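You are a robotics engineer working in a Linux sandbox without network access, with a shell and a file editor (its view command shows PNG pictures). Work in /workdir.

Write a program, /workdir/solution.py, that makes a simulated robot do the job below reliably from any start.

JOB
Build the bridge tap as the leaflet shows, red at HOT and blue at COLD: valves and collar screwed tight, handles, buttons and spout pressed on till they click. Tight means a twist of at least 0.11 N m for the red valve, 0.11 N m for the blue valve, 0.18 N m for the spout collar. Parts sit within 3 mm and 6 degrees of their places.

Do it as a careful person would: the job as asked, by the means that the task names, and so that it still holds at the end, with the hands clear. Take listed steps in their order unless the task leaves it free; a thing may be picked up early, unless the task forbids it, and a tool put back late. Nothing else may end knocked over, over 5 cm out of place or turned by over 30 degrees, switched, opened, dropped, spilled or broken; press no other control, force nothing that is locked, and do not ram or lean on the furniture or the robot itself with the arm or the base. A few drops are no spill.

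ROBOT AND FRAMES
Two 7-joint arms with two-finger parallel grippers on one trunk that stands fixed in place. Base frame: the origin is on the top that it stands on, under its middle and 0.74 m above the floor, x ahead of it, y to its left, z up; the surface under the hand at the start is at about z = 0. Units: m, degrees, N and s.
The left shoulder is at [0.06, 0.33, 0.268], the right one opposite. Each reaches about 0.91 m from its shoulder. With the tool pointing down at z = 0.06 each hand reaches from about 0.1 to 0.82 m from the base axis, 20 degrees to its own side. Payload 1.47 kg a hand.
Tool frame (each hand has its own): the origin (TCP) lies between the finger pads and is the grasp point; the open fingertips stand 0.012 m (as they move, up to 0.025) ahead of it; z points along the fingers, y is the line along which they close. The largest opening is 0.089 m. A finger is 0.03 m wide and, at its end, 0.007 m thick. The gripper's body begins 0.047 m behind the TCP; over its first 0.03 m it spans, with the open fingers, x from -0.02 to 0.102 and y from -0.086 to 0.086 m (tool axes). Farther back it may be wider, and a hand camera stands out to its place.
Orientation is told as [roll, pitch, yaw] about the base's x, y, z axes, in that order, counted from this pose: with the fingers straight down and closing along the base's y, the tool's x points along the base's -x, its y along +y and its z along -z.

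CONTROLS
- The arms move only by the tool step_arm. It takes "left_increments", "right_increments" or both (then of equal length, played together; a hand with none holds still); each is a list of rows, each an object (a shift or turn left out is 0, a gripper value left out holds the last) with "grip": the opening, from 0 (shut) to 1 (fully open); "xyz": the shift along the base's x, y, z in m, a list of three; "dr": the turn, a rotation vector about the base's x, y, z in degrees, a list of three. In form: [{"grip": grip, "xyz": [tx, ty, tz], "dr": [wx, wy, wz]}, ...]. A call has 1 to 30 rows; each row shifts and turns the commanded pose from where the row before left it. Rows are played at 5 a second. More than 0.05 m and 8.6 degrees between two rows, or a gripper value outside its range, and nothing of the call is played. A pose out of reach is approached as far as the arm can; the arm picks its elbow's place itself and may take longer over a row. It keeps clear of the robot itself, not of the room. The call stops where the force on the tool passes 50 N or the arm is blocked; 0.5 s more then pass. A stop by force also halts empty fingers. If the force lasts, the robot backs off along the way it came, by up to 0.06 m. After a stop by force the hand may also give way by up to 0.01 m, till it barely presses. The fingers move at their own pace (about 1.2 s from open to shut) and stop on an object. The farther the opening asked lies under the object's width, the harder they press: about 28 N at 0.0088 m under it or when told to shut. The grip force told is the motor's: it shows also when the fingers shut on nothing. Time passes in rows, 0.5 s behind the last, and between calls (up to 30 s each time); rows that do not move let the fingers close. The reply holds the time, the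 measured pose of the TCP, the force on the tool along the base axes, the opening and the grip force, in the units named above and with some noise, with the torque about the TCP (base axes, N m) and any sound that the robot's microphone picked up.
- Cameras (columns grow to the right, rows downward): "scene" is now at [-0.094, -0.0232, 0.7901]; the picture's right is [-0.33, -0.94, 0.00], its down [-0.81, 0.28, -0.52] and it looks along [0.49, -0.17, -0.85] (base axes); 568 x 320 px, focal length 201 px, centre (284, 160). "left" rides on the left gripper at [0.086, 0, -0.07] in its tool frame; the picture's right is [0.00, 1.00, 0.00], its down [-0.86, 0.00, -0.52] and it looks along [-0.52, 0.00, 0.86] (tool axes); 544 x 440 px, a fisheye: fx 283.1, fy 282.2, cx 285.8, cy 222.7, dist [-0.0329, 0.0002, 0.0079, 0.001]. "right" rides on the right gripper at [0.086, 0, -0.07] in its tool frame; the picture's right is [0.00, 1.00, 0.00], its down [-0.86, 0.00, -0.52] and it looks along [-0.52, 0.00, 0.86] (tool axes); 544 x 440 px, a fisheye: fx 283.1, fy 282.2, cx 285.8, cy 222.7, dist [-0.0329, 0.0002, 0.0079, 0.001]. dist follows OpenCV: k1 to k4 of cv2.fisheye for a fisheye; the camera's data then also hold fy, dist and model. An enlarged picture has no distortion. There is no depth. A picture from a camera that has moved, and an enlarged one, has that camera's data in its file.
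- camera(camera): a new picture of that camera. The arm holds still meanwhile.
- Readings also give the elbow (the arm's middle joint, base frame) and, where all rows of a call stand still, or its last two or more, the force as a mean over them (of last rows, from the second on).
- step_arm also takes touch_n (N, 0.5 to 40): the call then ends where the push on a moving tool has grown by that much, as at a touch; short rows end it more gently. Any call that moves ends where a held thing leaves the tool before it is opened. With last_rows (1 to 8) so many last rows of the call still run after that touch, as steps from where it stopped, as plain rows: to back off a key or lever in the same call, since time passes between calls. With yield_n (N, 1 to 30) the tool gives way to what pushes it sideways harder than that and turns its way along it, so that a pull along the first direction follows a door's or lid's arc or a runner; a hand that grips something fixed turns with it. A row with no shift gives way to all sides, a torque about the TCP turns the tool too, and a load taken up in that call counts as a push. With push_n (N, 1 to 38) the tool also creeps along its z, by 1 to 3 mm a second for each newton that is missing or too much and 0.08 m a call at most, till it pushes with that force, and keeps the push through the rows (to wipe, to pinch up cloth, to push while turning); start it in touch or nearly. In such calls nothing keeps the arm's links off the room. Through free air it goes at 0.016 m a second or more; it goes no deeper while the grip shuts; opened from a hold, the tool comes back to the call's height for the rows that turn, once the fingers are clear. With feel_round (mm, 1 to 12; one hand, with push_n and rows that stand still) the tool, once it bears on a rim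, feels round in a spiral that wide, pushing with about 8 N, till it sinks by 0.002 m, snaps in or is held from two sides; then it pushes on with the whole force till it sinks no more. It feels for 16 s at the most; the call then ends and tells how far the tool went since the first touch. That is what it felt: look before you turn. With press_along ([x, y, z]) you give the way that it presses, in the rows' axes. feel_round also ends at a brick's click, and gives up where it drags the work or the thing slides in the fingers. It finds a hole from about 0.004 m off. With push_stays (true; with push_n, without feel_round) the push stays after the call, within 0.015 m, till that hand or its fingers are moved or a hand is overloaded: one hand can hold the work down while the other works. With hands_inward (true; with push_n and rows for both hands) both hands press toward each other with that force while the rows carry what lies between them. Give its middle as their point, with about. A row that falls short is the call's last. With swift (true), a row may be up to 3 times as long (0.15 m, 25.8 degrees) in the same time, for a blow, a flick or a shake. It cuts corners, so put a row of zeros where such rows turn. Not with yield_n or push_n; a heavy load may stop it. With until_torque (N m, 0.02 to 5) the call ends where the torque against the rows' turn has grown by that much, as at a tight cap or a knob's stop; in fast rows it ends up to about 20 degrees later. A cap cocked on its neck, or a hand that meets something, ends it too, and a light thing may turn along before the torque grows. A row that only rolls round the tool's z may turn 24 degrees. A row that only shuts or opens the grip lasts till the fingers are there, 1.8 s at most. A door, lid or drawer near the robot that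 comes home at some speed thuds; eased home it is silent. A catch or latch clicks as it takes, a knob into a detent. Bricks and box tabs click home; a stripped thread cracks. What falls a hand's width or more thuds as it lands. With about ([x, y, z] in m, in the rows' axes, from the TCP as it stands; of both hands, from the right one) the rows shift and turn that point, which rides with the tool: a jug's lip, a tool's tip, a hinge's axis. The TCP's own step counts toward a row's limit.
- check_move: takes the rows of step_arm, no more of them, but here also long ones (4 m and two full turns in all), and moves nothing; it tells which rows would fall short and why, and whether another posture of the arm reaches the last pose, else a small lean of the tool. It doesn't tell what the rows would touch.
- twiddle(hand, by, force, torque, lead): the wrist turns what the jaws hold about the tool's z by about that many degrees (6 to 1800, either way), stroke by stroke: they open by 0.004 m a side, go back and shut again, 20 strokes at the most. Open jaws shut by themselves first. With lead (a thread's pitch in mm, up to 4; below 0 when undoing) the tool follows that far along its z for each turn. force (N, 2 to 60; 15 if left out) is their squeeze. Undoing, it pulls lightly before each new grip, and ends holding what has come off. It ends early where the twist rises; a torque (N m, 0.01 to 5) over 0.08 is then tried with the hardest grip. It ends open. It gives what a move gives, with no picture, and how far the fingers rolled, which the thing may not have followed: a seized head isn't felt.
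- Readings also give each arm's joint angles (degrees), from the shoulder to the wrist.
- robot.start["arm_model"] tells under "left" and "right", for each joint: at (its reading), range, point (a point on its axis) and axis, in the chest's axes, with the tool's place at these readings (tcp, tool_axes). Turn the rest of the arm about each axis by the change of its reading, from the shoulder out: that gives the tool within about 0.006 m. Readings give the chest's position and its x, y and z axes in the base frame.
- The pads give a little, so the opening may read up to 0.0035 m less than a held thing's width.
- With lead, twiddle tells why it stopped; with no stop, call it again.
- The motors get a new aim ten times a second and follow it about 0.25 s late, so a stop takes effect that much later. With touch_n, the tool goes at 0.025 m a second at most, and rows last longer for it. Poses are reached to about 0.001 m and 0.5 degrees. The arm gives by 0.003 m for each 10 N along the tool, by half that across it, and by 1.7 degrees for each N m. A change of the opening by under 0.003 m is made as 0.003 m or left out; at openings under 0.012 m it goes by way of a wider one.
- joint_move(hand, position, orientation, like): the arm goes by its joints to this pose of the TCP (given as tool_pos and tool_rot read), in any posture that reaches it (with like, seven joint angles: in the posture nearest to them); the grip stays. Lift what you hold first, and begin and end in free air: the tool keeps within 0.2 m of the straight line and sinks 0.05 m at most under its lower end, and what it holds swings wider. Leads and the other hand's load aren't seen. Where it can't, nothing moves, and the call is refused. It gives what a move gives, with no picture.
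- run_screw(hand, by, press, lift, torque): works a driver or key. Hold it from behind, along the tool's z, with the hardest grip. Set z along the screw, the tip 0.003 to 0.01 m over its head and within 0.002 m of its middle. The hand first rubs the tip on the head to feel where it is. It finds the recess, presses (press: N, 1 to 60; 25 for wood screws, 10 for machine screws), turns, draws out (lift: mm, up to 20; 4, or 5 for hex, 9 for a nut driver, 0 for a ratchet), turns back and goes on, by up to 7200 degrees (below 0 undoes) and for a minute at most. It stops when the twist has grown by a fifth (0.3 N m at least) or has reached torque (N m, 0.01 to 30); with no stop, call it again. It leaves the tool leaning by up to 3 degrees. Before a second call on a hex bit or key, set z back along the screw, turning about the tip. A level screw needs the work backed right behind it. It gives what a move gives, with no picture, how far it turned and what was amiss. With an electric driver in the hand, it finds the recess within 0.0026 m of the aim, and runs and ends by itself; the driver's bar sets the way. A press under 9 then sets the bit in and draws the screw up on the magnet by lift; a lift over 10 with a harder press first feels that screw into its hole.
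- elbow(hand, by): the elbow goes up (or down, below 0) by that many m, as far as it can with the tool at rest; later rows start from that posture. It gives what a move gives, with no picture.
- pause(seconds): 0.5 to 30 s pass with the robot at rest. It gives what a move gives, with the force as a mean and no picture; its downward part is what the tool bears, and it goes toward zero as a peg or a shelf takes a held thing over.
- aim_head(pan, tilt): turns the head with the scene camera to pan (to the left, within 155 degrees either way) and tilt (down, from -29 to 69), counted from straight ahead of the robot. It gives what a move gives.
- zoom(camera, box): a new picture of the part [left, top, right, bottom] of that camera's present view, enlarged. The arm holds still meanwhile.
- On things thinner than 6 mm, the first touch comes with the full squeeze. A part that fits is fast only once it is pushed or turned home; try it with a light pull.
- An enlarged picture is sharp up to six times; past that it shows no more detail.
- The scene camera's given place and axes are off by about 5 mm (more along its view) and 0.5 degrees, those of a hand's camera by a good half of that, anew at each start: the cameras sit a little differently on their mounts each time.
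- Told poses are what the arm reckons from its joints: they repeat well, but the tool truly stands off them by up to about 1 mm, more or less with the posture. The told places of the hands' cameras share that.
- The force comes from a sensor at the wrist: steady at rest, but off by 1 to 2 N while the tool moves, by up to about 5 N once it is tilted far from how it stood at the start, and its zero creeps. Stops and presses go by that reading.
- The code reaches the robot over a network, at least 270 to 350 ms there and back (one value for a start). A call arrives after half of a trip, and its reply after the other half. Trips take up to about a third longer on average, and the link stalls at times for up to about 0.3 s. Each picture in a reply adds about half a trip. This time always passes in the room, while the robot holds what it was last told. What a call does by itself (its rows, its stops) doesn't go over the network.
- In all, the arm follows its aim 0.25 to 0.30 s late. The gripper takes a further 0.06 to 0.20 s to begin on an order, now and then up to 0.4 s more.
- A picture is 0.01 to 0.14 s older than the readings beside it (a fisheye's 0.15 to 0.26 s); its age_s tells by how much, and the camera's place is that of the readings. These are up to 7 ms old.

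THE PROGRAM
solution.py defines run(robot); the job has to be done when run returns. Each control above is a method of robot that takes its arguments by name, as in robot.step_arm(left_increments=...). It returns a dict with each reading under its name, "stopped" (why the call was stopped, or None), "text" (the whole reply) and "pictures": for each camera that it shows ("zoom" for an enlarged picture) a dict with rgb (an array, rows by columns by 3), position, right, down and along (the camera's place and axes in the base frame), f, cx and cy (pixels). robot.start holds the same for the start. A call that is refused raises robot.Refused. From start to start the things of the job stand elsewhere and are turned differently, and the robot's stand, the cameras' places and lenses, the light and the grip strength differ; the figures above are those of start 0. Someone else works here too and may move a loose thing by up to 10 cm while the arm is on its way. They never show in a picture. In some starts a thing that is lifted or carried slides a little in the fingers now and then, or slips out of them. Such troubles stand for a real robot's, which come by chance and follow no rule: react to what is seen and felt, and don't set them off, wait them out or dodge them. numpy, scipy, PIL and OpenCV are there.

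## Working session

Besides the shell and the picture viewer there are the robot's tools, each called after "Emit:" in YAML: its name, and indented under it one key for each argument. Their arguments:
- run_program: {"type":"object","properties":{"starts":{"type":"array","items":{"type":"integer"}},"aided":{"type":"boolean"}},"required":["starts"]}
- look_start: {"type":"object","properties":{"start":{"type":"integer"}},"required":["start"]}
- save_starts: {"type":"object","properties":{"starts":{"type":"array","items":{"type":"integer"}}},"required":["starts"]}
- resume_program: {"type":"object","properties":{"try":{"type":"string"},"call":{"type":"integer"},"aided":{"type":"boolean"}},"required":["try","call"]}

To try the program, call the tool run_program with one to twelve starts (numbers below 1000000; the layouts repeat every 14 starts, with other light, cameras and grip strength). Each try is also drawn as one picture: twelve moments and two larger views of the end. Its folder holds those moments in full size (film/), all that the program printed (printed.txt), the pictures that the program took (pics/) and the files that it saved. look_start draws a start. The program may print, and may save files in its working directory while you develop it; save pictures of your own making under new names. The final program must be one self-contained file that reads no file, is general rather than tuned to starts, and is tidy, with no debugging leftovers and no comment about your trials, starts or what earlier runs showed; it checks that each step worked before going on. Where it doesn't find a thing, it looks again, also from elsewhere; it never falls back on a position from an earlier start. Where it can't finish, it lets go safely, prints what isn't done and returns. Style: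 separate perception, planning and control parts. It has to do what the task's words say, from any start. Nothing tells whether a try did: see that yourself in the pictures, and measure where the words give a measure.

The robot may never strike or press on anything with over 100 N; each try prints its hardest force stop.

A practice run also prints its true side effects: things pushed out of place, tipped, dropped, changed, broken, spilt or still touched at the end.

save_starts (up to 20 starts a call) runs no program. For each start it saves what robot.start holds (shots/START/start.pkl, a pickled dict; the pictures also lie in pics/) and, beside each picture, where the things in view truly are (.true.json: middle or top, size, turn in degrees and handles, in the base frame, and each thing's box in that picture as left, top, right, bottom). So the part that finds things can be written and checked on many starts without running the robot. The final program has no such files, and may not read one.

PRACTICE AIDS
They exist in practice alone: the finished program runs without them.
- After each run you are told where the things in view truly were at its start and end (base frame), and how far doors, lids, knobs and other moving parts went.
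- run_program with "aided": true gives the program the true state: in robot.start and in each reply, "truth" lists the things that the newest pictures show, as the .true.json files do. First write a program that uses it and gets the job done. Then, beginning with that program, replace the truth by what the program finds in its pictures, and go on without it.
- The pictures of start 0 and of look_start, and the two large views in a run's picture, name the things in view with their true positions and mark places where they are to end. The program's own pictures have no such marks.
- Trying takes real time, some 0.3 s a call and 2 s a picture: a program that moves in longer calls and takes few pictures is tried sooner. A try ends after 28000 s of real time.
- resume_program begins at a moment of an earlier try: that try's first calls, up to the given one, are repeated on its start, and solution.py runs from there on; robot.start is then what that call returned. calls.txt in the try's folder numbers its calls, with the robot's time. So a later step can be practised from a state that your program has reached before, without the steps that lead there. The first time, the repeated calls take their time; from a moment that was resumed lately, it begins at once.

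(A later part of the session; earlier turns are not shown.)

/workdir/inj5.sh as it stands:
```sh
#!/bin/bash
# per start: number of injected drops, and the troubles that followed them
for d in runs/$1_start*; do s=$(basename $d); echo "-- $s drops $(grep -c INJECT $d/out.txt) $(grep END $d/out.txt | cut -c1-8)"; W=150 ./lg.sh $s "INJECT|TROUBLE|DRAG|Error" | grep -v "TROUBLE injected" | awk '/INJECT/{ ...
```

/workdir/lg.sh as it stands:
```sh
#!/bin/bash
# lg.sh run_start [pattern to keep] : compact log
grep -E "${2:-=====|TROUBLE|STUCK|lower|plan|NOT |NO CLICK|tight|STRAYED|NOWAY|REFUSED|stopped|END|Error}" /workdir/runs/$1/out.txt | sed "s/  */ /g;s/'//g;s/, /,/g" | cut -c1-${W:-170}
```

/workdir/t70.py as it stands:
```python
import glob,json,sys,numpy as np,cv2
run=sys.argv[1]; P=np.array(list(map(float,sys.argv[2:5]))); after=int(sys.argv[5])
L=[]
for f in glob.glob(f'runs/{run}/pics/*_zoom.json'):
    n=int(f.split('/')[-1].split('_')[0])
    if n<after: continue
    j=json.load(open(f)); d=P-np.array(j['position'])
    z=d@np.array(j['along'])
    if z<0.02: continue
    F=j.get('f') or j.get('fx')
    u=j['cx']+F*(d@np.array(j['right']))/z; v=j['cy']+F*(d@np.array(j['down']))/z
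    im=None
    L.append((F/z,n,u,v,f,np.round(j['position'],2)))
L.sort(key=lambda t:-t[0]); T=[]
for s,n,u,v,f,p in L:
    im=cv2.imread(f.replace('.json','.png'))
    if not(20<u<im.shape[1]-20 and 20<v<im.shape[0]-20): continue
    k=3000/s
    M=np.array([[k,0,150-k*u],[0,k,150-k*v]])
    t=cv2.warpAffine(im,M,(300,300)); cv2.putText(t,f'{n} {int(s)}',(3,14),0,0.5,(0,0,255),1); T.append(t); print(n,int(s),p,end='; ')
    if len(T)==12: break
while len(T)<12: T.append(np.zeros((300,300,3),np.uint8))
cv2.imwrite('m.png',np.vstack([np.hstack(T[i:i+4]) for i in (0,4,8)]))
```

Emit:
run_program:
  starts: [0,2,6,9]
  aided: true

```text
start 0: the program ran to its end; ended at 4465 s after 2128 calls; force stops 0; side effects: bt handle1 was dropped, not set down; bt shroud1 was dropped, not set down; bt hot was dropped, not set down; bt cold was dropped, not set down; picture: runs/060_start0/film.png
truly, at the start (base frame, m): valve shroud middle [0.413, -0.673, 0.016], turned -138.0 degrees; valve shroud middle [0.315, -0.503, 0.016], turned 49.0 degrees; nylon bush middle [0.271, -0.341, 0.013], turned -16.0 degrees; red valve middle [0.173, -0.208, 0.012], turned -105.0 degrees; cross handle middle [0.067, -0.176, 0.011], turned -37.0 degrees; red index button middle [0.294, -0.117, 0.008], turned -53.0 degrees; blue valve middle [0.138, -0.073, 0.012], turned -141.0 degrees; cross handle middle [0.125, 0.043, 0.011], turned -45.0 degrees; blue index button middle [0.303, -0.062, 0.008], turned 56.0 degrees; spout collar middle [0.413, -0.165, 0.013], turned -97.0 degrees; swan neck spout middle [0.719, -0.425, 0.092], turned 45.0 degrees; leaflet middle [0.534, -0.062, 0.133], turned -47.0 degrees; valve block middle [0.141, -0.141, 0.01], turned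 -45.0 degrees; spout block middle [0.703, -0.41, 0.02], turned 45.0 degrees
truly, at the end (base frame, m): valve shroud middle [0.276, -0.234, 0.131], turned -149.0 degrees; valve shroud middle [0.403, -0.361, 0.131], turned 29.0 degrees; nylon bush middle [0.206, -0.302, 0.013], turned -110.0 degrees; red valve middle [0.276, -0.233, 0.128], turned 3.0 degrees; cross handle middle [0.276, -0.233, 0.161], turned 45.0 degrees; red index button middle [0.276, -0.233, 0.175], turned -44.0 degrees; blue valve middle [0.403, -0.361, 0.128], turned 65.0 degrees; cross handle middle [0.403, -0.361, 0.161], turned 44.0 degrees; blue index button middle [0.308, -0.242, 0.04], turned -82.0 degrees; spout collar middle [0.423, -0.157, 0.013], turned -100.0 degrees; swan neck spout middle [0.719, -0.425, 0.092], turned 45.0 degrees; valve block middle [0.141, -0.141, 0.01], turned -45.0 degrees; leaflet middle [0.535, -0.061, 0.133], turned -47.0 degrees
gave up at blue index button at COLD

start 2: the program ran to its end; ended at 1742 s after 823 calls; force stops 0; side effects: none; picture: runs/060_start2/film.png
truly, at the start (base frame, m): valve shroud middle [0.189, -0.573, 0.016], turned 59.0 degrees; valve shroud middle [0.388, -0.447, 0.016], turned 158.0 degrees; nylon bush middle [0.188, -0.452, 0.013], turned 63.0 degrees; red valve middle [0.12, 0.01, 0.012], turned -49.0 degrees; cross handle middle [0.203, 0.194, 0.011], turned 30.0 degrees; red index button middle [0.396, -0.056, 0.008], turned 78.0 degrees; blue valve middle [0.18, 0.077, 0.012], turned 78.0 degrees; cross handle middle [0.382, 0.031, 0.011], turned 180.0 degrees; blue index button middle [0.28, -0.018, 0.008], turned -91.0 degrees; spout collar middle [0.307, -0.355, 0.013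], turned -40.0 degrees; swan neck spout middle [0.32, -0.667, 0.092], turned 29.0 degrees; spout block middle [0.309, -0.648, 0.02], turned 29.0 degrees; valve block middle [0.202, 0.005, 0.01], turned -100.0 degrees; leaflet middle [0.57, -0.151, 0.133], turned -92.0 degrees
truly, at the end (base frame, m): valve shroud middle [0.189, -0.573, 0.016], turned 59.0 degrees; valve shroud middle [0.388, -0.447, 0.016], turned 158.0 degrees; nylon bush middle [0.188, -0.452, 0.013], turned 63.0 degrees; red valve middle [0.221, -0.144, 0.148], turned -160.0 degrees; cross handle middle [0.203, 0.194, 0.011], turned 30.0 degrees; red index button middle [0.396, -0.056, 0.008], turned 78.0 degrees; blue valve middle [0.18, 0.077, 0.012], turned 78.0 degrees; cross handle middle [0.382, 0.031, 0.011], turned 180.0 degrees; blue index button middle [0.28, -0.018, 0.008], turned -91.0 degrees; spout collar middle [0.307, -0.355, 0.013], turned -40.0 degrees; swan neck spout middle [0.32, -0.667, 0.092], turned 29.0 degrees; valve block middle [0.202, 0.005, 0.01], turned -100.0 degrees; leaflet middle [0.57, -0.151, 0.133], turned -92.0 degrees
gave up at red valve at HOT

start 6: the program ran to its end; ended at 334 s after 160 calls; force stops 0; side effects: none; picture: runs/060_start6/film.png
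truly, at the start (base frame, m): valve shroud middle [0.207, -0.257, 0.016], turned -38.0 degrees; valve shroud middle [0.351, -0.069, 0.016], turned 45.0 degrees; nylon bush middle [0.253, -0.468, 0.013], turned 16.0 degrees; red valve middle [0.08, 0.135, 0.012], turned 32.0 degrees; cross handle middle [0.209, 0.378, 0.011], turned 112.0 degrees; red index button middle [0.322, 0.192, 0.008], turned 164.0 degrees; blue valve middle [0.053, 0.221, 0.012], turned -68.0 degrees; cross handle middle [0.35, 0.389, 0.011], turned 128.0 degrees; blue index button middle [0.353, 0.233, 0.008], turned -3.0 degrees; spout collar middle [0.323, -0.227, 0.013], turned 165.0 degrees; swan neck spout middle [0.384, -0.395, 0.092], turned 37.0 degrees; leaflet middle [0.502, 0.052, 0.133], turned -87.0 degrees; spout block middle [0.371, -0.377, 0.02], turned 37.0 degrees
truly, at the end (base frame, m): valve shroud middle [0.207, -0.257, 0.016], turned -38.0 degrees; valve shroud middle [0.351, -0.069, 0.016], turned 45.0 degrees; nylon bush middle [0.253, -0.468, 0.013], turned 16.0 degrees; red valve middle [-0.033, 0.066, 0.012], turned 70.0 degrees; cross handle middle [0.209, 0.378, 0.011], turned 112.0 degrees; red index button middle [0.322, 0.192, 0.008], turned 164.0 degrees; blue valve middle [0.053, 0.221, 0.012], turned -68.0 degrees; cross handle middle [0.35, 0.389, 0.011], turned 128.0 degrees; blue index button middle [0.353, 0.233, 0.008], turned -3.0 degrees; spout collar middle [0.323, -0.227, 0.013], turned 165.0 degrees; swan neck spout middle [0.384, -0.395, 0.092], turned 37.0 degrees; valve block middle [0.118, 0.174, 0.01], turned -76.0 degrees
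gave up at red valve at HOT

start 9: the program ran to its end; ended at 4560 s after 2354 calls; force stops 1, the hardest at 62 N; side effects: bt hot was dropped, not set down; bt shroud0 was dropped, not set down; bt handle1 was dropped, not set down; bt spout was dropped, not set down; picture: runs/060_start9/film.png
truly, at the start (base frame, m): valve shroud middle [0.421, -0.497, 0.016], turned 9.0 degrees; valve shroud middle [0.09, -0.718, 0.016], turned 24.0 degrees; nylon bush middle [0.117, -0.629, 0.013], turned 83.0 degrees; red valve middle [0.161, -0.067, 0.014], turned -154.0 degrees; cross handle middle [0.221, 0.141, 0.011], turned -136.0 degrees; red index button middle [0.32, -0.152, 0.008], turned -61.0 degrees; blue valve middle [0.218, 0.003, 0.012], turned 15.0 degrees; cross handle middle [0.371, 0.081, 0.011], turned 64.0 degrees; blue index button middle [0.313, -0.004, 0.008], turned -74.0 degrees; spout collar middle [0.183, -0.48, 0.013], turned 55.0 degrees; swan neck spout middle [0.359, -0.621, 0.092], turned -34.0 degrees; leaflet middle [0.57, -0.216, 0.133], turned -109.0 degrees; valve block middle [0.18, -0.017, 0.01], turned -66.0 degrees; spout block middle [0.372, -0.603, 0.02], turned -34.0 degrees
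truly, at the end (base frame, m): valve shroud middle [0.23, -0.339, 0.131], turned 84.0 degrees; valve shroud middle [0.23, -0.16, 0.131], turned -153.0 degrees; red valve middle [0.23, -0.16, 0.128], turned 166.0 degrees; cross handle middle [0.23, -0.16, 0.161], turned -180.0 degrees; red index button middle [0.23, -0.16, 0.175], turned 5.0 degrees; blue valve middle [0.23, -0.34, 0.128], turned 3.0 degrees; cross handle middle [0.23, -0.34, 0.161], turned -87.0 degrees; blue index button middle [0.23, -0.34, 0.175], turned 122.0 degrees; spout collar middle [0.23, -0.25, 0.132], turned 13.0 degrees; swan neck spout middle [0.181, -0.254, 0.199], turned -86.0 degrees; leaflet middle [0.573, -0.201, 0.133], turned -109.0 degrees
The tap is built.
```

```bash
cd /workdir; ./inj5.sh 060
```

```text
-- 060_start0 drops 10 4465.1 E
 236.9 INJECT carry red valve [488.2 -238.1 131.1]
      299.1 the red valve did not come between the fingers as it should [bring,pick] call 148
 893.5 INJECT seat valve shroud [263.9 -246.1 192.7]
     1374.0 the right arm found no way [bring,send,park,travel] call 655
     2003.6 the valve shroud was not found [bring,locate] call 892
3243.4 INJECT seat blue index button [391.2 -359.4 196.9]
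     3410.4 the blue index button was not found [bring,locate] call 1617
     3552.7 the blue index button was not found [bring,locate] call 1696
     3772.3 the blue index button was not found [bring,locate] call 1792
     3941.3 the blue index button was not found [bring,locate] call 1873
     4099.8 the blue index button was not found [bring,locate] call 1952
     4279.5 the blue index button was not found [bring,locate] call 2039
     4465.1 GIVE UP the blue index button was not found
-- 060_start2 drops 2 1739.5 E
 283.6 INJECT seat red valve [221.4 -144.0 167.1]
      508.1 the red valve was not found [bring,locate] call 247
      701.9 the red valve was not found [bring,locate] call 341
      936.3 the red valve was not found [bring,locate] call 444
     1113.7 the red valve was not found [bring,locate] call 527
     1326.7 the red valve was not found [bring,locate] call 623
     1546.1 the red valve was not found [bring,locate] call 729
     1739.5 GIVE UP the red valve was not found
-- 060_start6 drops 1  333.2 E
 191.1 INJECT seat red valve [219.3 32.8 166.3]
      236.4 DRAG [-32.2 66.2 12.0]
      236.4 the red valve cannot be reached [bring,drag] call 130
      253.3 DRAG [-32.3 66.1 12.1]
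      253.3 the red valve cannot be reached [bring,drag] call 135
      269.8 DRAG [-32.3 66.0 12.0]
      269.8 the red valve cannot be reached [bring,drag] call 140
      286.6 DRAG [-32.0 66.2 12.0]
      286.6 the red valve cannot be reached [bring,drag] call 145
      303.0 DRAG [-32.1 66.4 12.0]
      303.0 the red valve cannot be reached [bring,drag] call 150
      316.5 DRAG [-32.0 66.2 12.0]
      316.5 the red valve cannot be reached [bring,drag] call 155
      333.2 DRAG [-32.3 66.1 12.1]
      333.2 GIVE UP the red valve cannot be reached
-- 060_start9 drops 13 4559.7 E
      96.2 DRAG [161.1 -68.9 12.4]
 726.9 INJECT low blue valve [73.8 -451.4 64.2]
      766.6 the blue valve did not come between the fingers as it should [bring,pick] call 397
      855.3 the blue valve did not come between the fingers as it should [bring,pick] call 443
2599.8 INJECT seat blue index button [234.1 -335.9 196.9]
     2643.2 the blue index button at COLD did not click [press] call 1395
     2680.3 the blue index button at COLD did not click [press] call 1421
3597.7 INJECT seat swan neck spout [193.3 -259.6 247.4]
     3858.7 the swan neck spout was not made out in the fingers [bring,insert,aim] call 2033
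     4060.8 the right hand fell short [bring,insert,creep] call 2123
     4252.6 the swan neck spout cannot be set down as it is held [bring,insert,carry] call 2210
     4350.2 the right arm was stopped: stopped (right hand): the force on the tool passed its limit at 62 N (the readings are from after the stop);
```

```bash
cd /workdir && export OMP_NUM_THREADS=1 OPENBLAS_NUM_THREADS=1 && W=170 ./lg.sh 060_start0 "INJECT|LOCATED|TROUBLE|reconsider|view|on_seat" | sed -n '/3243.4 INJECT/,/3552.7/p' | cut -c1-150; python3 t70.py 060_start0 0.308 -0.242 0.04 1750
```

```text
3243.4 INJECT seat blue index button [391.2 -359.4 196.9]
3246.4 TROUBLE injected [do,bring,insert,_drop] call 1531
3259.2 on_seat 264 None 0.25 0.54
3280.7 view (265,266,267,268) 2.6s spout block 1.57,valve block 1.74,spout 1.70,spout collar 1.74,nylon bush 1.70 | missing [blue index button]
3295.4 view (269,270,271,272) 3.1s valve block 1.74,spout block 0.53,spout collar 1.84,nylon bush 1.78,blue button(fallen) 1.60 | missing 
3308.1 reconsider [] blue index button tilt 90 -> None 0.0s
3308.1 LOCATED None truth ([-1.5 2.4 1.3],90)
3313.9 view (273,274,275,276) 3.7s valve block 1.78,spout collar 1.81,nylon bush 1.68,blue button(fallen) 0.70 | missing 
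3327.4 reconsider [] blue index button tilt 90 -> None 0.0s
3327.4 LOCATED None truth ([-2.2 2.9 1.3],90)
3345.5 view (277,278,279,280) 5.2s valve block 1.79,spout collar 1.77,nylon bush 1.71 | missing [blue index button]
3358.3 view 281 1.1s spout 1.57 | missing [blue index button]
3364.6 view (282,283,284,285) 2.3s spout block 1.43,spout 1.59,spout collar 1.72 | missing [blue index button]
3382.5 view (286,287,288,289) 3.7s valve block 1.75,spout collar 0.61,nylon bush 1.64,blue button(fallen) 0.70 | missing 
3398.6 reconsider [] blue index button tilt 90 -> None 0.0s
3398.6 LOCATED None truth ([-3.2 4.4 1.3],90)
3402.2 view 290 0.9s spout collar 1.89,blue button 1.60 | missing 
3410.4 reconsider [] blue index button tilt 0 -> None 0.0s
3410.4 LOCATED None truth ([0.1 2.3 2.7],90)
3410.4 TROUBLE the blue index button was not found [do,bring,locate] call 1617
3425.5 view (291,292,293,294) 3.3s valve block 1.77,spout collar 1.80,nylon bush 1.70,blue button(fallen) 0.70 | missing 
3438.4 reconsider [] blue index button tilt 90 -> None 0.0s
3438.4 LOCATED None truth ([-2.4 3.0 1.3],90)
3443.5 view (295,296,297,298) 3.3s valve block 1.78,spout collar 1.80,nylon bush 1.70,blue button(fallen) 0.70 | missing 
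3456.5 reconsider [] blue index button tilt 90 -> None 0.0s
3456.5 LOCATED None truth ([-2.3 3.1 1.3],90)
3467.1 view (299,300,301,302) 5.3s valve block 1.80,spout collar 1.77,nylon bush 1.72 | missing [blue index button]
3485.9 view (303,304,305,306) 2.2s valve block 1.79,spout block 1.58,nylon bush 1.67,blue button 1.52 | missing 
3499.2 reconsider [] blue index button tilt 0 -> None 0.0s
3499.2 LOCATED None truth ([-0.3 1.8 2.7],90)
3503.8 view (307,308,309,310) 2.1s valve block 1.77,spout block 0.54,nylon bush 1.65,blue button 1.51 | missing 
3516.6 reconsider [] blue index button tilt 0 -> None 0.0s
3516.6 LOCATED None truth ([0.6 1.0 2.7],90)
3521.1 view (311,312,313,314) 2.1s valve block 1.78,spout collar 1.74,nylon bush 1.68,blue button(fallen) 1.51 | missing 
3536.7 reconsider [] blue index button tilt 93 -> None 0.0s
3536.7 LOCATED None truth ([-7.9 1.5 1.0],90)
3542.0 view 315 1.0s spout 1.64 | missing [blue index button]
3552.7 view (316,317,318,319) 6.2s valve block 1.80,spout collar 1.77,nylon bush 1.73 | missing [blue index button]
2018 1852 [ 0.46 -0.11  0.3 ]; 1819 1524 [ 0.31 -0.33  0.36]; 2180 1524 [ 0.31 -0.33  0.36]; 1752 1523 [ 0.21 -0.04  0.36]; 2069 1523 [ 0.31 -0.33  0.36]; 2099 1522 [ 0.31 -0.33  0.36]; 2164 1522 [ 0.41 -0.23  0.36]; 1912 1522 [ 0.31 -0.33  0.36]; 1837 1521 [ 0.31 -0.33  0.36]; 1937 1521 [ 0.31 -0.33  0.36]; 2003 1521 [ 0.31 -0.33  0.36]; 1770 1520 [ 0.31 -0.33  0.36]; 
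```

View /workdir/m.png

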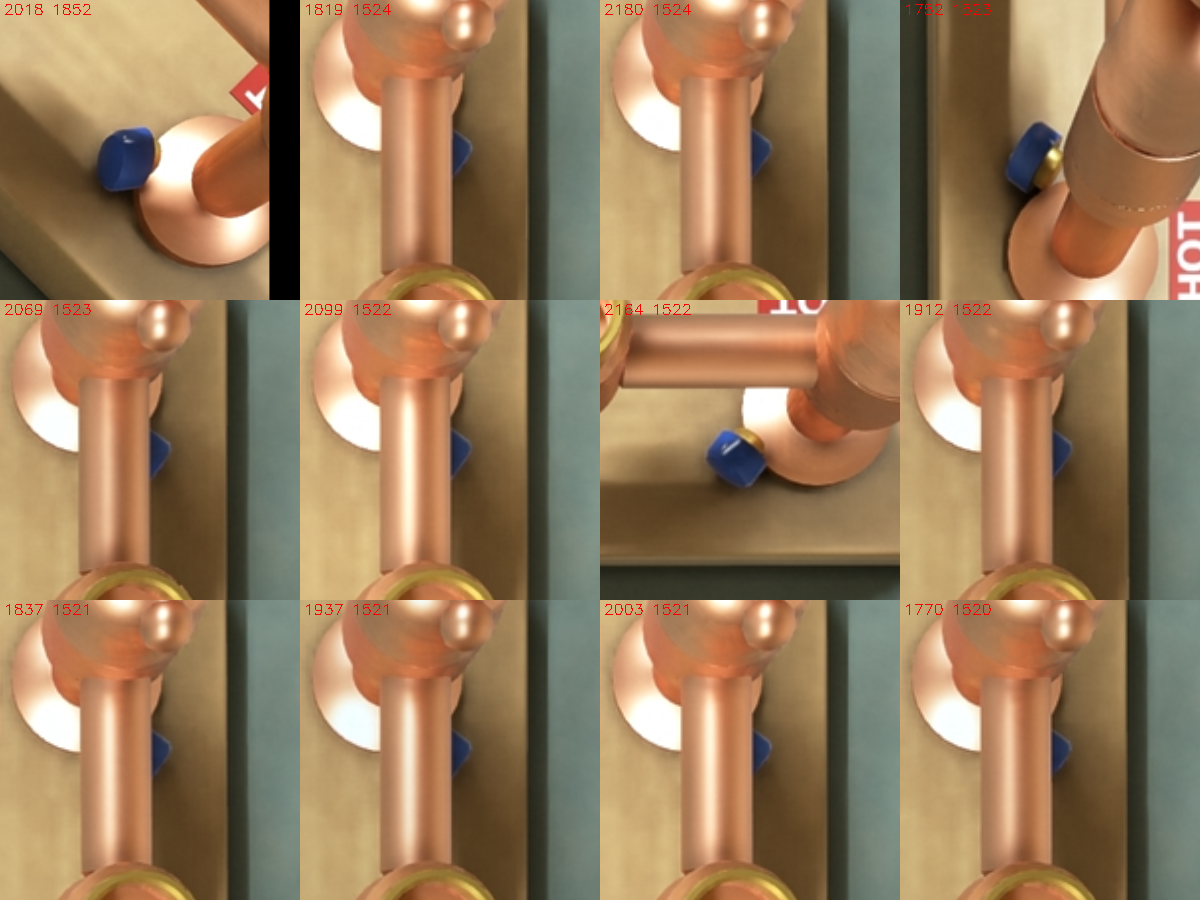

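```bash
cd /workdir; ls; wc -l src/*; cat mk.sh; grep -n "def look_near" -A75 src/i_crew.py
```

```text
P_cam.pkl
P_tool.pkl
c1.py
c2.py
c3.py
c4.py
c5.py
calib.py
carve.py
carve2.py
crop.py
ctx.sh
dev.py
ds.py
e1.py
e2.py
e3.py
e4.py
e5.py
e6.py
ed.py
exp
fix.pkl
held.py
inj.sh
inj5.sh
jm.pkl
jm.py
lay.py
lg.sh
m.png
m1.png
m2.png
mk.sh
mock.py
mont.py
mounts.pkl
mv.sh
o1.txt
o2.txt
o3.txt
o4.txt
ov.py
p.out
p.prof
p1.py
p2.py
p3.py
p4.py
pics
probe_out.pkl
r1.pkl
r2.pkl
rp.py
runs
seg.sh
shots
solution.py
solution_plain_045.py
solution_plain_054.py
src
src_ctx10
src_ctx11
src_ctx12
src_ctx13
src_ctx14
src_ctx14b
src_ctx15
src_ctx15b
src_ctx3
src_ctx5
src_ctx6
src_ctx7
src_ctx8
start0
t1.py
t10.py
t11.py
t12.py
t13.py
t14.py
t2.py
t20.py
t21.py
t22.py
t23.py
t24.py
t25.py
t26.py
t27.py
t28.py
t29.py
t3.py
t30.py
t31.py
t32.py
t33.py
t34.py
t35.py
t36.py
t37.py
t38.py
t39.py
t4.py
t40.py
t41.py
t42.py
t43.py
t44.py
t45.py
t46.py
t47.py
t48.py
t49.py
t5.py
t50.py
t51.py
t52.py
t53.py
t54.py
t6.py
t60.py
t61.py
t62.py
t63.py
t64.py
t65.py
t66.out
t66.py
t67.py
t68.py
t69.py
t7.py
t70.py
t71.py
t72.py
t73.py
t74.py
t75.py
t76.py
t77.py
t78.py
t8.py
t9.py
   290 src/a_head.py
   249 src/b_parts.py
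    51 src/b_room.py
   276 src/c_vision.py
    50 src/d_table.py
   352 src/d_zfind.py
   267 src/d_zworld.py
   208 src/e_arm.py
   148 src/f_plan.py
   241 src/g_grasp.py
    55 src/g_look.py
   245 src/h_control.py
   191 src/i_crew.py
   500 src/j_job.py
  3123 total
#!/bin/bash
cd /workdir; cat src/*.py "$@" > solution.py; python3 -m pyflakes solution.py 2>/dev/null | grep -v "redefinition of unused '_'"; python3 -c "compile(open('solution.py').read(),'s','exec')"
92:    def look_near(self, hands, point, radius, offsets):
93-        """A view of what is within a radius of a point on the table, from one of these offsets; or None."""
94-        foot = point * (1, 1, 0)
95-        cells = np.array([foot] + [foot + share * radius * level(way) for share in (0.15, 0.33, 0.65)
96-                                   for way in range(0, 360, 60)])
97-        hand, seen = self.go_looking(hands, point + offsets, cells, np.repeat((4.0, 1.5, 0.7, 0.3), (1, 6, 6, 6)))
98-        return hand.look(point, radius) if hand and seen[0] else None
99-
100-    def inspect(self, point):
101-        """The loose things that are seen around a point from near by."""
102-        ring = np.array([level(way) for way in self.rng.uniform(0, 60) + np.arange(0, 360, 60)])
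103-        for height, reach in ((0.29, 0.06), (0.4, 0.15)):
104-            view = self.look_near(self.hands, point, 0.14, reach * ring + UP * height)
105-            if view:
106-                return self.world.update(view)
107-        return []
108-
109-    def look_round(self, point, radius):
110-        """Views of what is within a radius of a point on the table, from up to three sides."""
111-        views = []
112-        for side in self.rng.uniform(0, 120) + np.array([0, 120, 240]):
113-            offsets = np.array([(height + radius) * (UP + 0.55 * level(side + off))
114-                                for height in (0.15, 0.24) for off in (0, -35, 35)])
115-            views.append(self.look_near(self.hands, point, radius, offsets))
116-        return [view for view in views if view]
117-
118-    def read_labels(self):
119-        """Looks at the four corners of the tap's base, where its labels may be."""
120-        world, turn = self.world, self.rng.uniform(0, 60)
121-        corners = apply(world.tap.place, [LABEL * (x, y, 1) for x in (-1, 1) for y in (-1, 1)])
122-        eyes = np.array([corners.mean(0) + UP * 0.42 + 0.05 * level(turn + 60 * k) for k in range(6)])
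123-        hand, _ = self.go_looking(self.hands, eyes, corners, np.ones(4))
124-        view = hand and hand.look(corners.mean(0), 0.2)
125-        if view and world.learn_ground(view):
126-            world.read_labels([view])
127-
128-    def survey(self):
129-        """Finds the tap, the leaflet and as many of the other things as can be found."""
130-        world, views = self.world, []
131-        for count in range(8):
132-            view = self.look_wide([self.hands[count]] if count < 2 else self.hands, 0.5)
133-            if view:
134-                views = views[-2:] + [view]
135-            if world.tap is None and count >= 1:
136-                world.find_fixtures(views)
137-            while world.tap and views:
138-                world.update(views.pop(0))
139-            if world.tap and not world.hot:
140-                self.read_labels()
141-            if world.hot and (count >= 3 or not world.missing()):
142-                break
143-        if not world.hot:
144-            raise Trouble("the tap with its labels was not found")
145-        if not world.known(SPOUT):
146-            with contextlib.suppress(Trouble):
147-                self.locate(SPOUT, looks=3)
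148-
149-    def wonder_about(self, point):
150-        """Makes the next search go to the surroundings of a point first."""
151-        self.hints = [point * (1, 1, 0)]
152-        self.interest = 0.05 + np.exp(-(np.linalg.norm(self.cells - point * (1, 1, 0), axis=1) / 0.2) ** 2)
153-
154-    def verify(self, thing):
155-        """A thing as it is seen from near by, and from several sides if it may have fallen; or None."""
156-        found = [new for new in self.inspect(thing.middle) if new.kind is thing.kind]
157-        best = max(found, key=lambda new: new.trust - 4 * apart(new.middle, thing.middle), default=None)
158-        if not self.world.upset(thing):
159-            return best
160-        best = best or thing
161-        return self.world.reconsider(self.look_round(best.middle, thing.kind.shape.radius + 0.035), best)
162-
163-    def locate(self, kind, choice=0, looks=14):
164-        """A loose thing of a kind, freshly seen from near by."""
165-        world, checked = self.world, []
166-        for count in range(looks):
167-            known = world.known(kind)
```

```bash
cd /workdir; cat src/g_look.py
```

```text
LOOKING_GAP = 0.016
MOUNT = pose((0.086, 0, -0.07), axes_from((-0.5172, 0, 0.8559), (0, 1, 0)))


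def in_sight(camera, spheres, obstacles, cells):
    """Which points just above the table a hand's camera would see from a pose."""
    eye, local = camera[:3, 3], apply(inverse(camera), cells)
    seen = (np.abs(local[:, :2]).max(1) < 0.85 * local[:, 2]) & ~blocked(eye, cells, spheres + (0, 0, 0, 0.008))
    share = np.array([0.02, 0.04, 0.06, 0.08, 0.1, 0.15, 0.21])[:, None, None] / eye[2]
    along = np.pad(cells[seen] * (1 - share) + eye * share, ((0, 0), (0, 0), (0, 1)), constant_values=0.006)
    seen[seen] = (obstacles.clearance(along, 0.001) > 0).all(0)
    return seen


def best_lookout(space, now, screens, eyes, cells, interest):
    """The posture with the camera at one of the eyes that shows most of interest: gain, posture and cells seen."""
    best = (0.0, None, None)
    eyes = eyes[np.linalg.norm(eyes - space.arm.shoulder, axis=1) < 0.75]
    if len(eyes) == 0:
        return best
    cameras = np.array([pose(eye, axes_from(-UP, level(turn))) for eye in eyes for turn in range(0, 360, 45)])
    tools = cameras @ inverse(MOUNT)
    free = (space.hand_clearance(tools) > 0.01) & space.within_reach(tools)
    cameras, tools = cameras[free], tools[free]
    grippers = carried(space.hand[space.bulky[len(space.arm.link):]], tools)
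    gains = np.array([interest @ in_sight(camera, np.vstack([gripper, space.other]), screens, cells)
                      for camera, gripper in zip(cameras, grippers)])
    for batch in np.array_split(np.argsort(-gains), 1 + len(gains) // 24):
        if len(batch) == 0 or gains[batch[0]] * 0.85 <= best[0]:
            break
        for camera, posture, cost in zip(cameras[batch], *space.postures(tools[batch, None], now)):
            if np.isfinite(cost):
                seen = in_sight(camera, np.vstack([space.arm.spheres(posture, space.gap), space.other]), screens, cells)
                best = max(best, (interest @ seen / (1 + 0.1 * cost), posture, seen), key=lambda found: found[0])
    return best


def handiness(table, cells):
    """How likely things are to be set out at these points: most so between the robot and the table's middle."""
    return np.exp(-(np.linalg.norm(cells - table.place[:3, 3] / 2, axis=1) / 0.7) ** 2)


def plan_berth(space, now, table):
    """A posture in which an arm waits, as little as can be in the way of work on the table."""
    cells = table.cells(0.035)
    weights = handiness(table, cells) ** 4
    postures = space.arm.poised(np.arange(-165, 170, 5))[:2].reshape(-1, 7)
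    turns = np.linspace(space.arm.poised([space.arm.bearing(now)])[0], postures * np.eye(7)[0] + POISED[0], 12)
    room = np.minimum(space.clearance(turns.reshape(-1, 7)).reshape(12, -1).min(0), space.clearance(postures) - 0.015)
    spheres = place_cover(space.arm.frames(postures), space.arm.cover, space.arm.link)[:, space.arm.link >= 3]
    nearness = [np.exp(-cdist(cells[:, :2], arm[:, :2]).min(1) / 0.12) @ weights / weights.sum() for arm in spheres]
    outside = np.maximum(-0.15 - table.inside(space.arm.tool(postures)[:, :3, 3]), 0)
    return postures[(nearness + 0.2 * outside + 0.0002 * np.abs(postures[:, 0]) + (room < 0.005)).argmin()]
```

```bash
cd /workdir; sed -n 1,92p src/i_crew.py; sed -n 160,200p src/i_crew.py
```

```text
class Crew:
    """Moves the two arms through the world, one at a time while the other waits, and looks at things."""

    def __init__(self, robot):
        self.link, self.rng = Link(robot), np.random.default_rng(0)
        self.hands, scene = self.link.hands, robot.start["pictures"]["scene"]
        view = View(scene, camera_pose(scene), np.vstack([hand.spheres for hand in self.hands]))
        view.ground = tone_at_mast(view)
        self.world = World(np.array([hand.arm.shoulder * (1, 1, 0) for hand in self.hands]))
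        self.world.learn_table(view)
        self.calibrated, self.hints, self.cells = set(), [], PLANE[::4, ::4].reshape(-1, 3)
        self.interest = handiness(self.world.table, self.cells)
        self.berths = {hand: self.berth_for(hand) for hand in self.hands}

    def berth_for(self, hand):
        return plan_berth(self.space(hand, FULL_GAP, hand.other.spheres), hand.joints, self.world.table)

    def space(self, hand, gap, other=None, load=None, without=None):
        """The free space of a hand; unless its spheres are given, the other arm is taken to be at its berth."""
        other = hand.other.arm.spheres(self.berths[hand.other], hand.other.gap) if other is None else other
        return Space(hand.arm, other, self.world.blocks(without), gap, load, -1.0 if self.world.leaflet else 0.27)

    def travel(self, hand, posture):
        load = cover_of(*hand.load.screen) if hand.load else None
        for hop in (0.9, 0.5, 0.3, 0.2):
            route = self.space(hand, hand.gap, hand.other.spheres, load).route(hand.joints, posture, self.rng)
            if route is None:
                break
            with contextlib.suppress(Refusal):
                if hand.follow(route, hop):
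                    return
        raise NoWay(f"the {hand.side} arm found no way")

    def parked(self, hand):
        return np.linalg.norm(hand.spheres - hand.arm.spheres(self.berths[hand], hand.gap), axis=1).max() < 0.07

    def park(self, hand):
        """Takes an arm to its berth, or to a new one if the way there is barred by now."""
        if not self.parked(hand):
            try:
                self.travel(hand, self.berths[hand])
            except NoWay:
                self.berths[hand] = self.berth_for(hand)
                self.travel(hand, self.berths[hand])

    def send(self, hand, posture, gap=None):
        """Gets the other arm out of the way, sets the fingers and takes an arm to a posture."""
        self.park(hand.other)
        if gap is not None and gap < hand.gap:
            hand.grip(gap)
        self.travel(hand, posture)
        if gap is not None and gap > hand.gap + 0.002:
            hand.grip(gap)

    def visit(self, chains, gap, without=None):
        """Takes the hand that does it best to the start of one of these chains of tool poses; gives both."""
        plans = [(hand, *self.space(hand, gap, without=without).postures(chains, hand.joints)) for hand in self.hands]
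        hand, postures, costs = min(plans, key=lambda plan: plan[2].min())
        if not np.isfinite(costs).any():
            raise NoWay("neither hand can get to the work")
        self.send(hand, postures[costs.argmin()], gap)
        return hand, chains[costs.argmin()]

    def go_looking(self, hands, eyes, cells, interest):
        """Takes one of the hands to where it sees most of interest; gives it and the cells in sight, or Nones."""
        screens, options = Obstacles(blocks_of(self.world.fixed) + MAST.blocks), []
        for hand in hands:
            space = self.space(hand, LOOKING_GAP)
            gain, posture, seen = best_lookout(space, hand.joints, screens, eyes, cells, interest)
            options.append((gain * (0.9 if self.parked(hand) else 1), hand, posture, seen))
        for gain, hand, posture, seen in sorted(options, key=lambda option: -option[0]):
            with contextlib.suppress(NoWay):
                if gain > 0:
                    self.send(hand, posture, LOOKING_GAP)
                    if hand not in self.calibrated and hand.calibrate():
                        self.calibrated.add(hand)
                    return hand, seen
        return None, None

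    def look_wide(self, hands, height):
        """A view of the part of the table that has been seen least, or None."""
        world, on = self.world, self.world.table.inside(self.cells) > 0.02
        hand, seen = self.go_looking(hands, world.table.cells(0.14) + UP * height, self.cells[on], self.interest[on])
        self.interest[on] *= self.rng.uniform(0.1, 1, on.sum()) if hand is None else 1 - 0.9 * seen
        self.interest = np.minimum(self.interest / self.interest[on].max(), 1)
        view = hand and hand.look_about()
        if view and world.learn_ground(view):
            world.learn_table(view)
            return view
        return None

    def look_near(self, hands, point, radius, offsets):
        best = best or thing
        return self.world.reconsider(self.look_round(best.middle, thing.kind.shape.radius + 0.035), best)

    def locate(self, kind, choice=0, looks=14):
        """A loose thing of a kind, freshly seen from near by."""
        world, checked = self.world, []
        for count in range(looks):
            known = world.known(kind)
            hints = self.hints + [thing.middle for thing in world.loose if thing.kind is kind.bed or thing.trust < 1]
            hints = [hint for hint in hints if all(apart(hint, point) > 0.05 for point in checked)]
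            if known:
                thing = known[choice % len(known) if known[-1].trust > 1 else 0]
                found = self.verify(thing)
                if found:
                    self.hints = []
                    return found
                self.wonder_about(thing.middle)
                thing.trust -= 1
                if thing.trust < -0.5:
                    world.forget(thing)
            elif hints and count % 3 != 1:
                checked.append(hints[0])
                self.inspect(hints[0])
            else:
                view = self.look_wide(self.hands, 0.5 if count < 5 else 0.36)
                if count >= 4:
                    world.fallen.add(kind)
                if view:
                    world.update(view)
        raise Trouble(f"the {kind.name} was not found")
```

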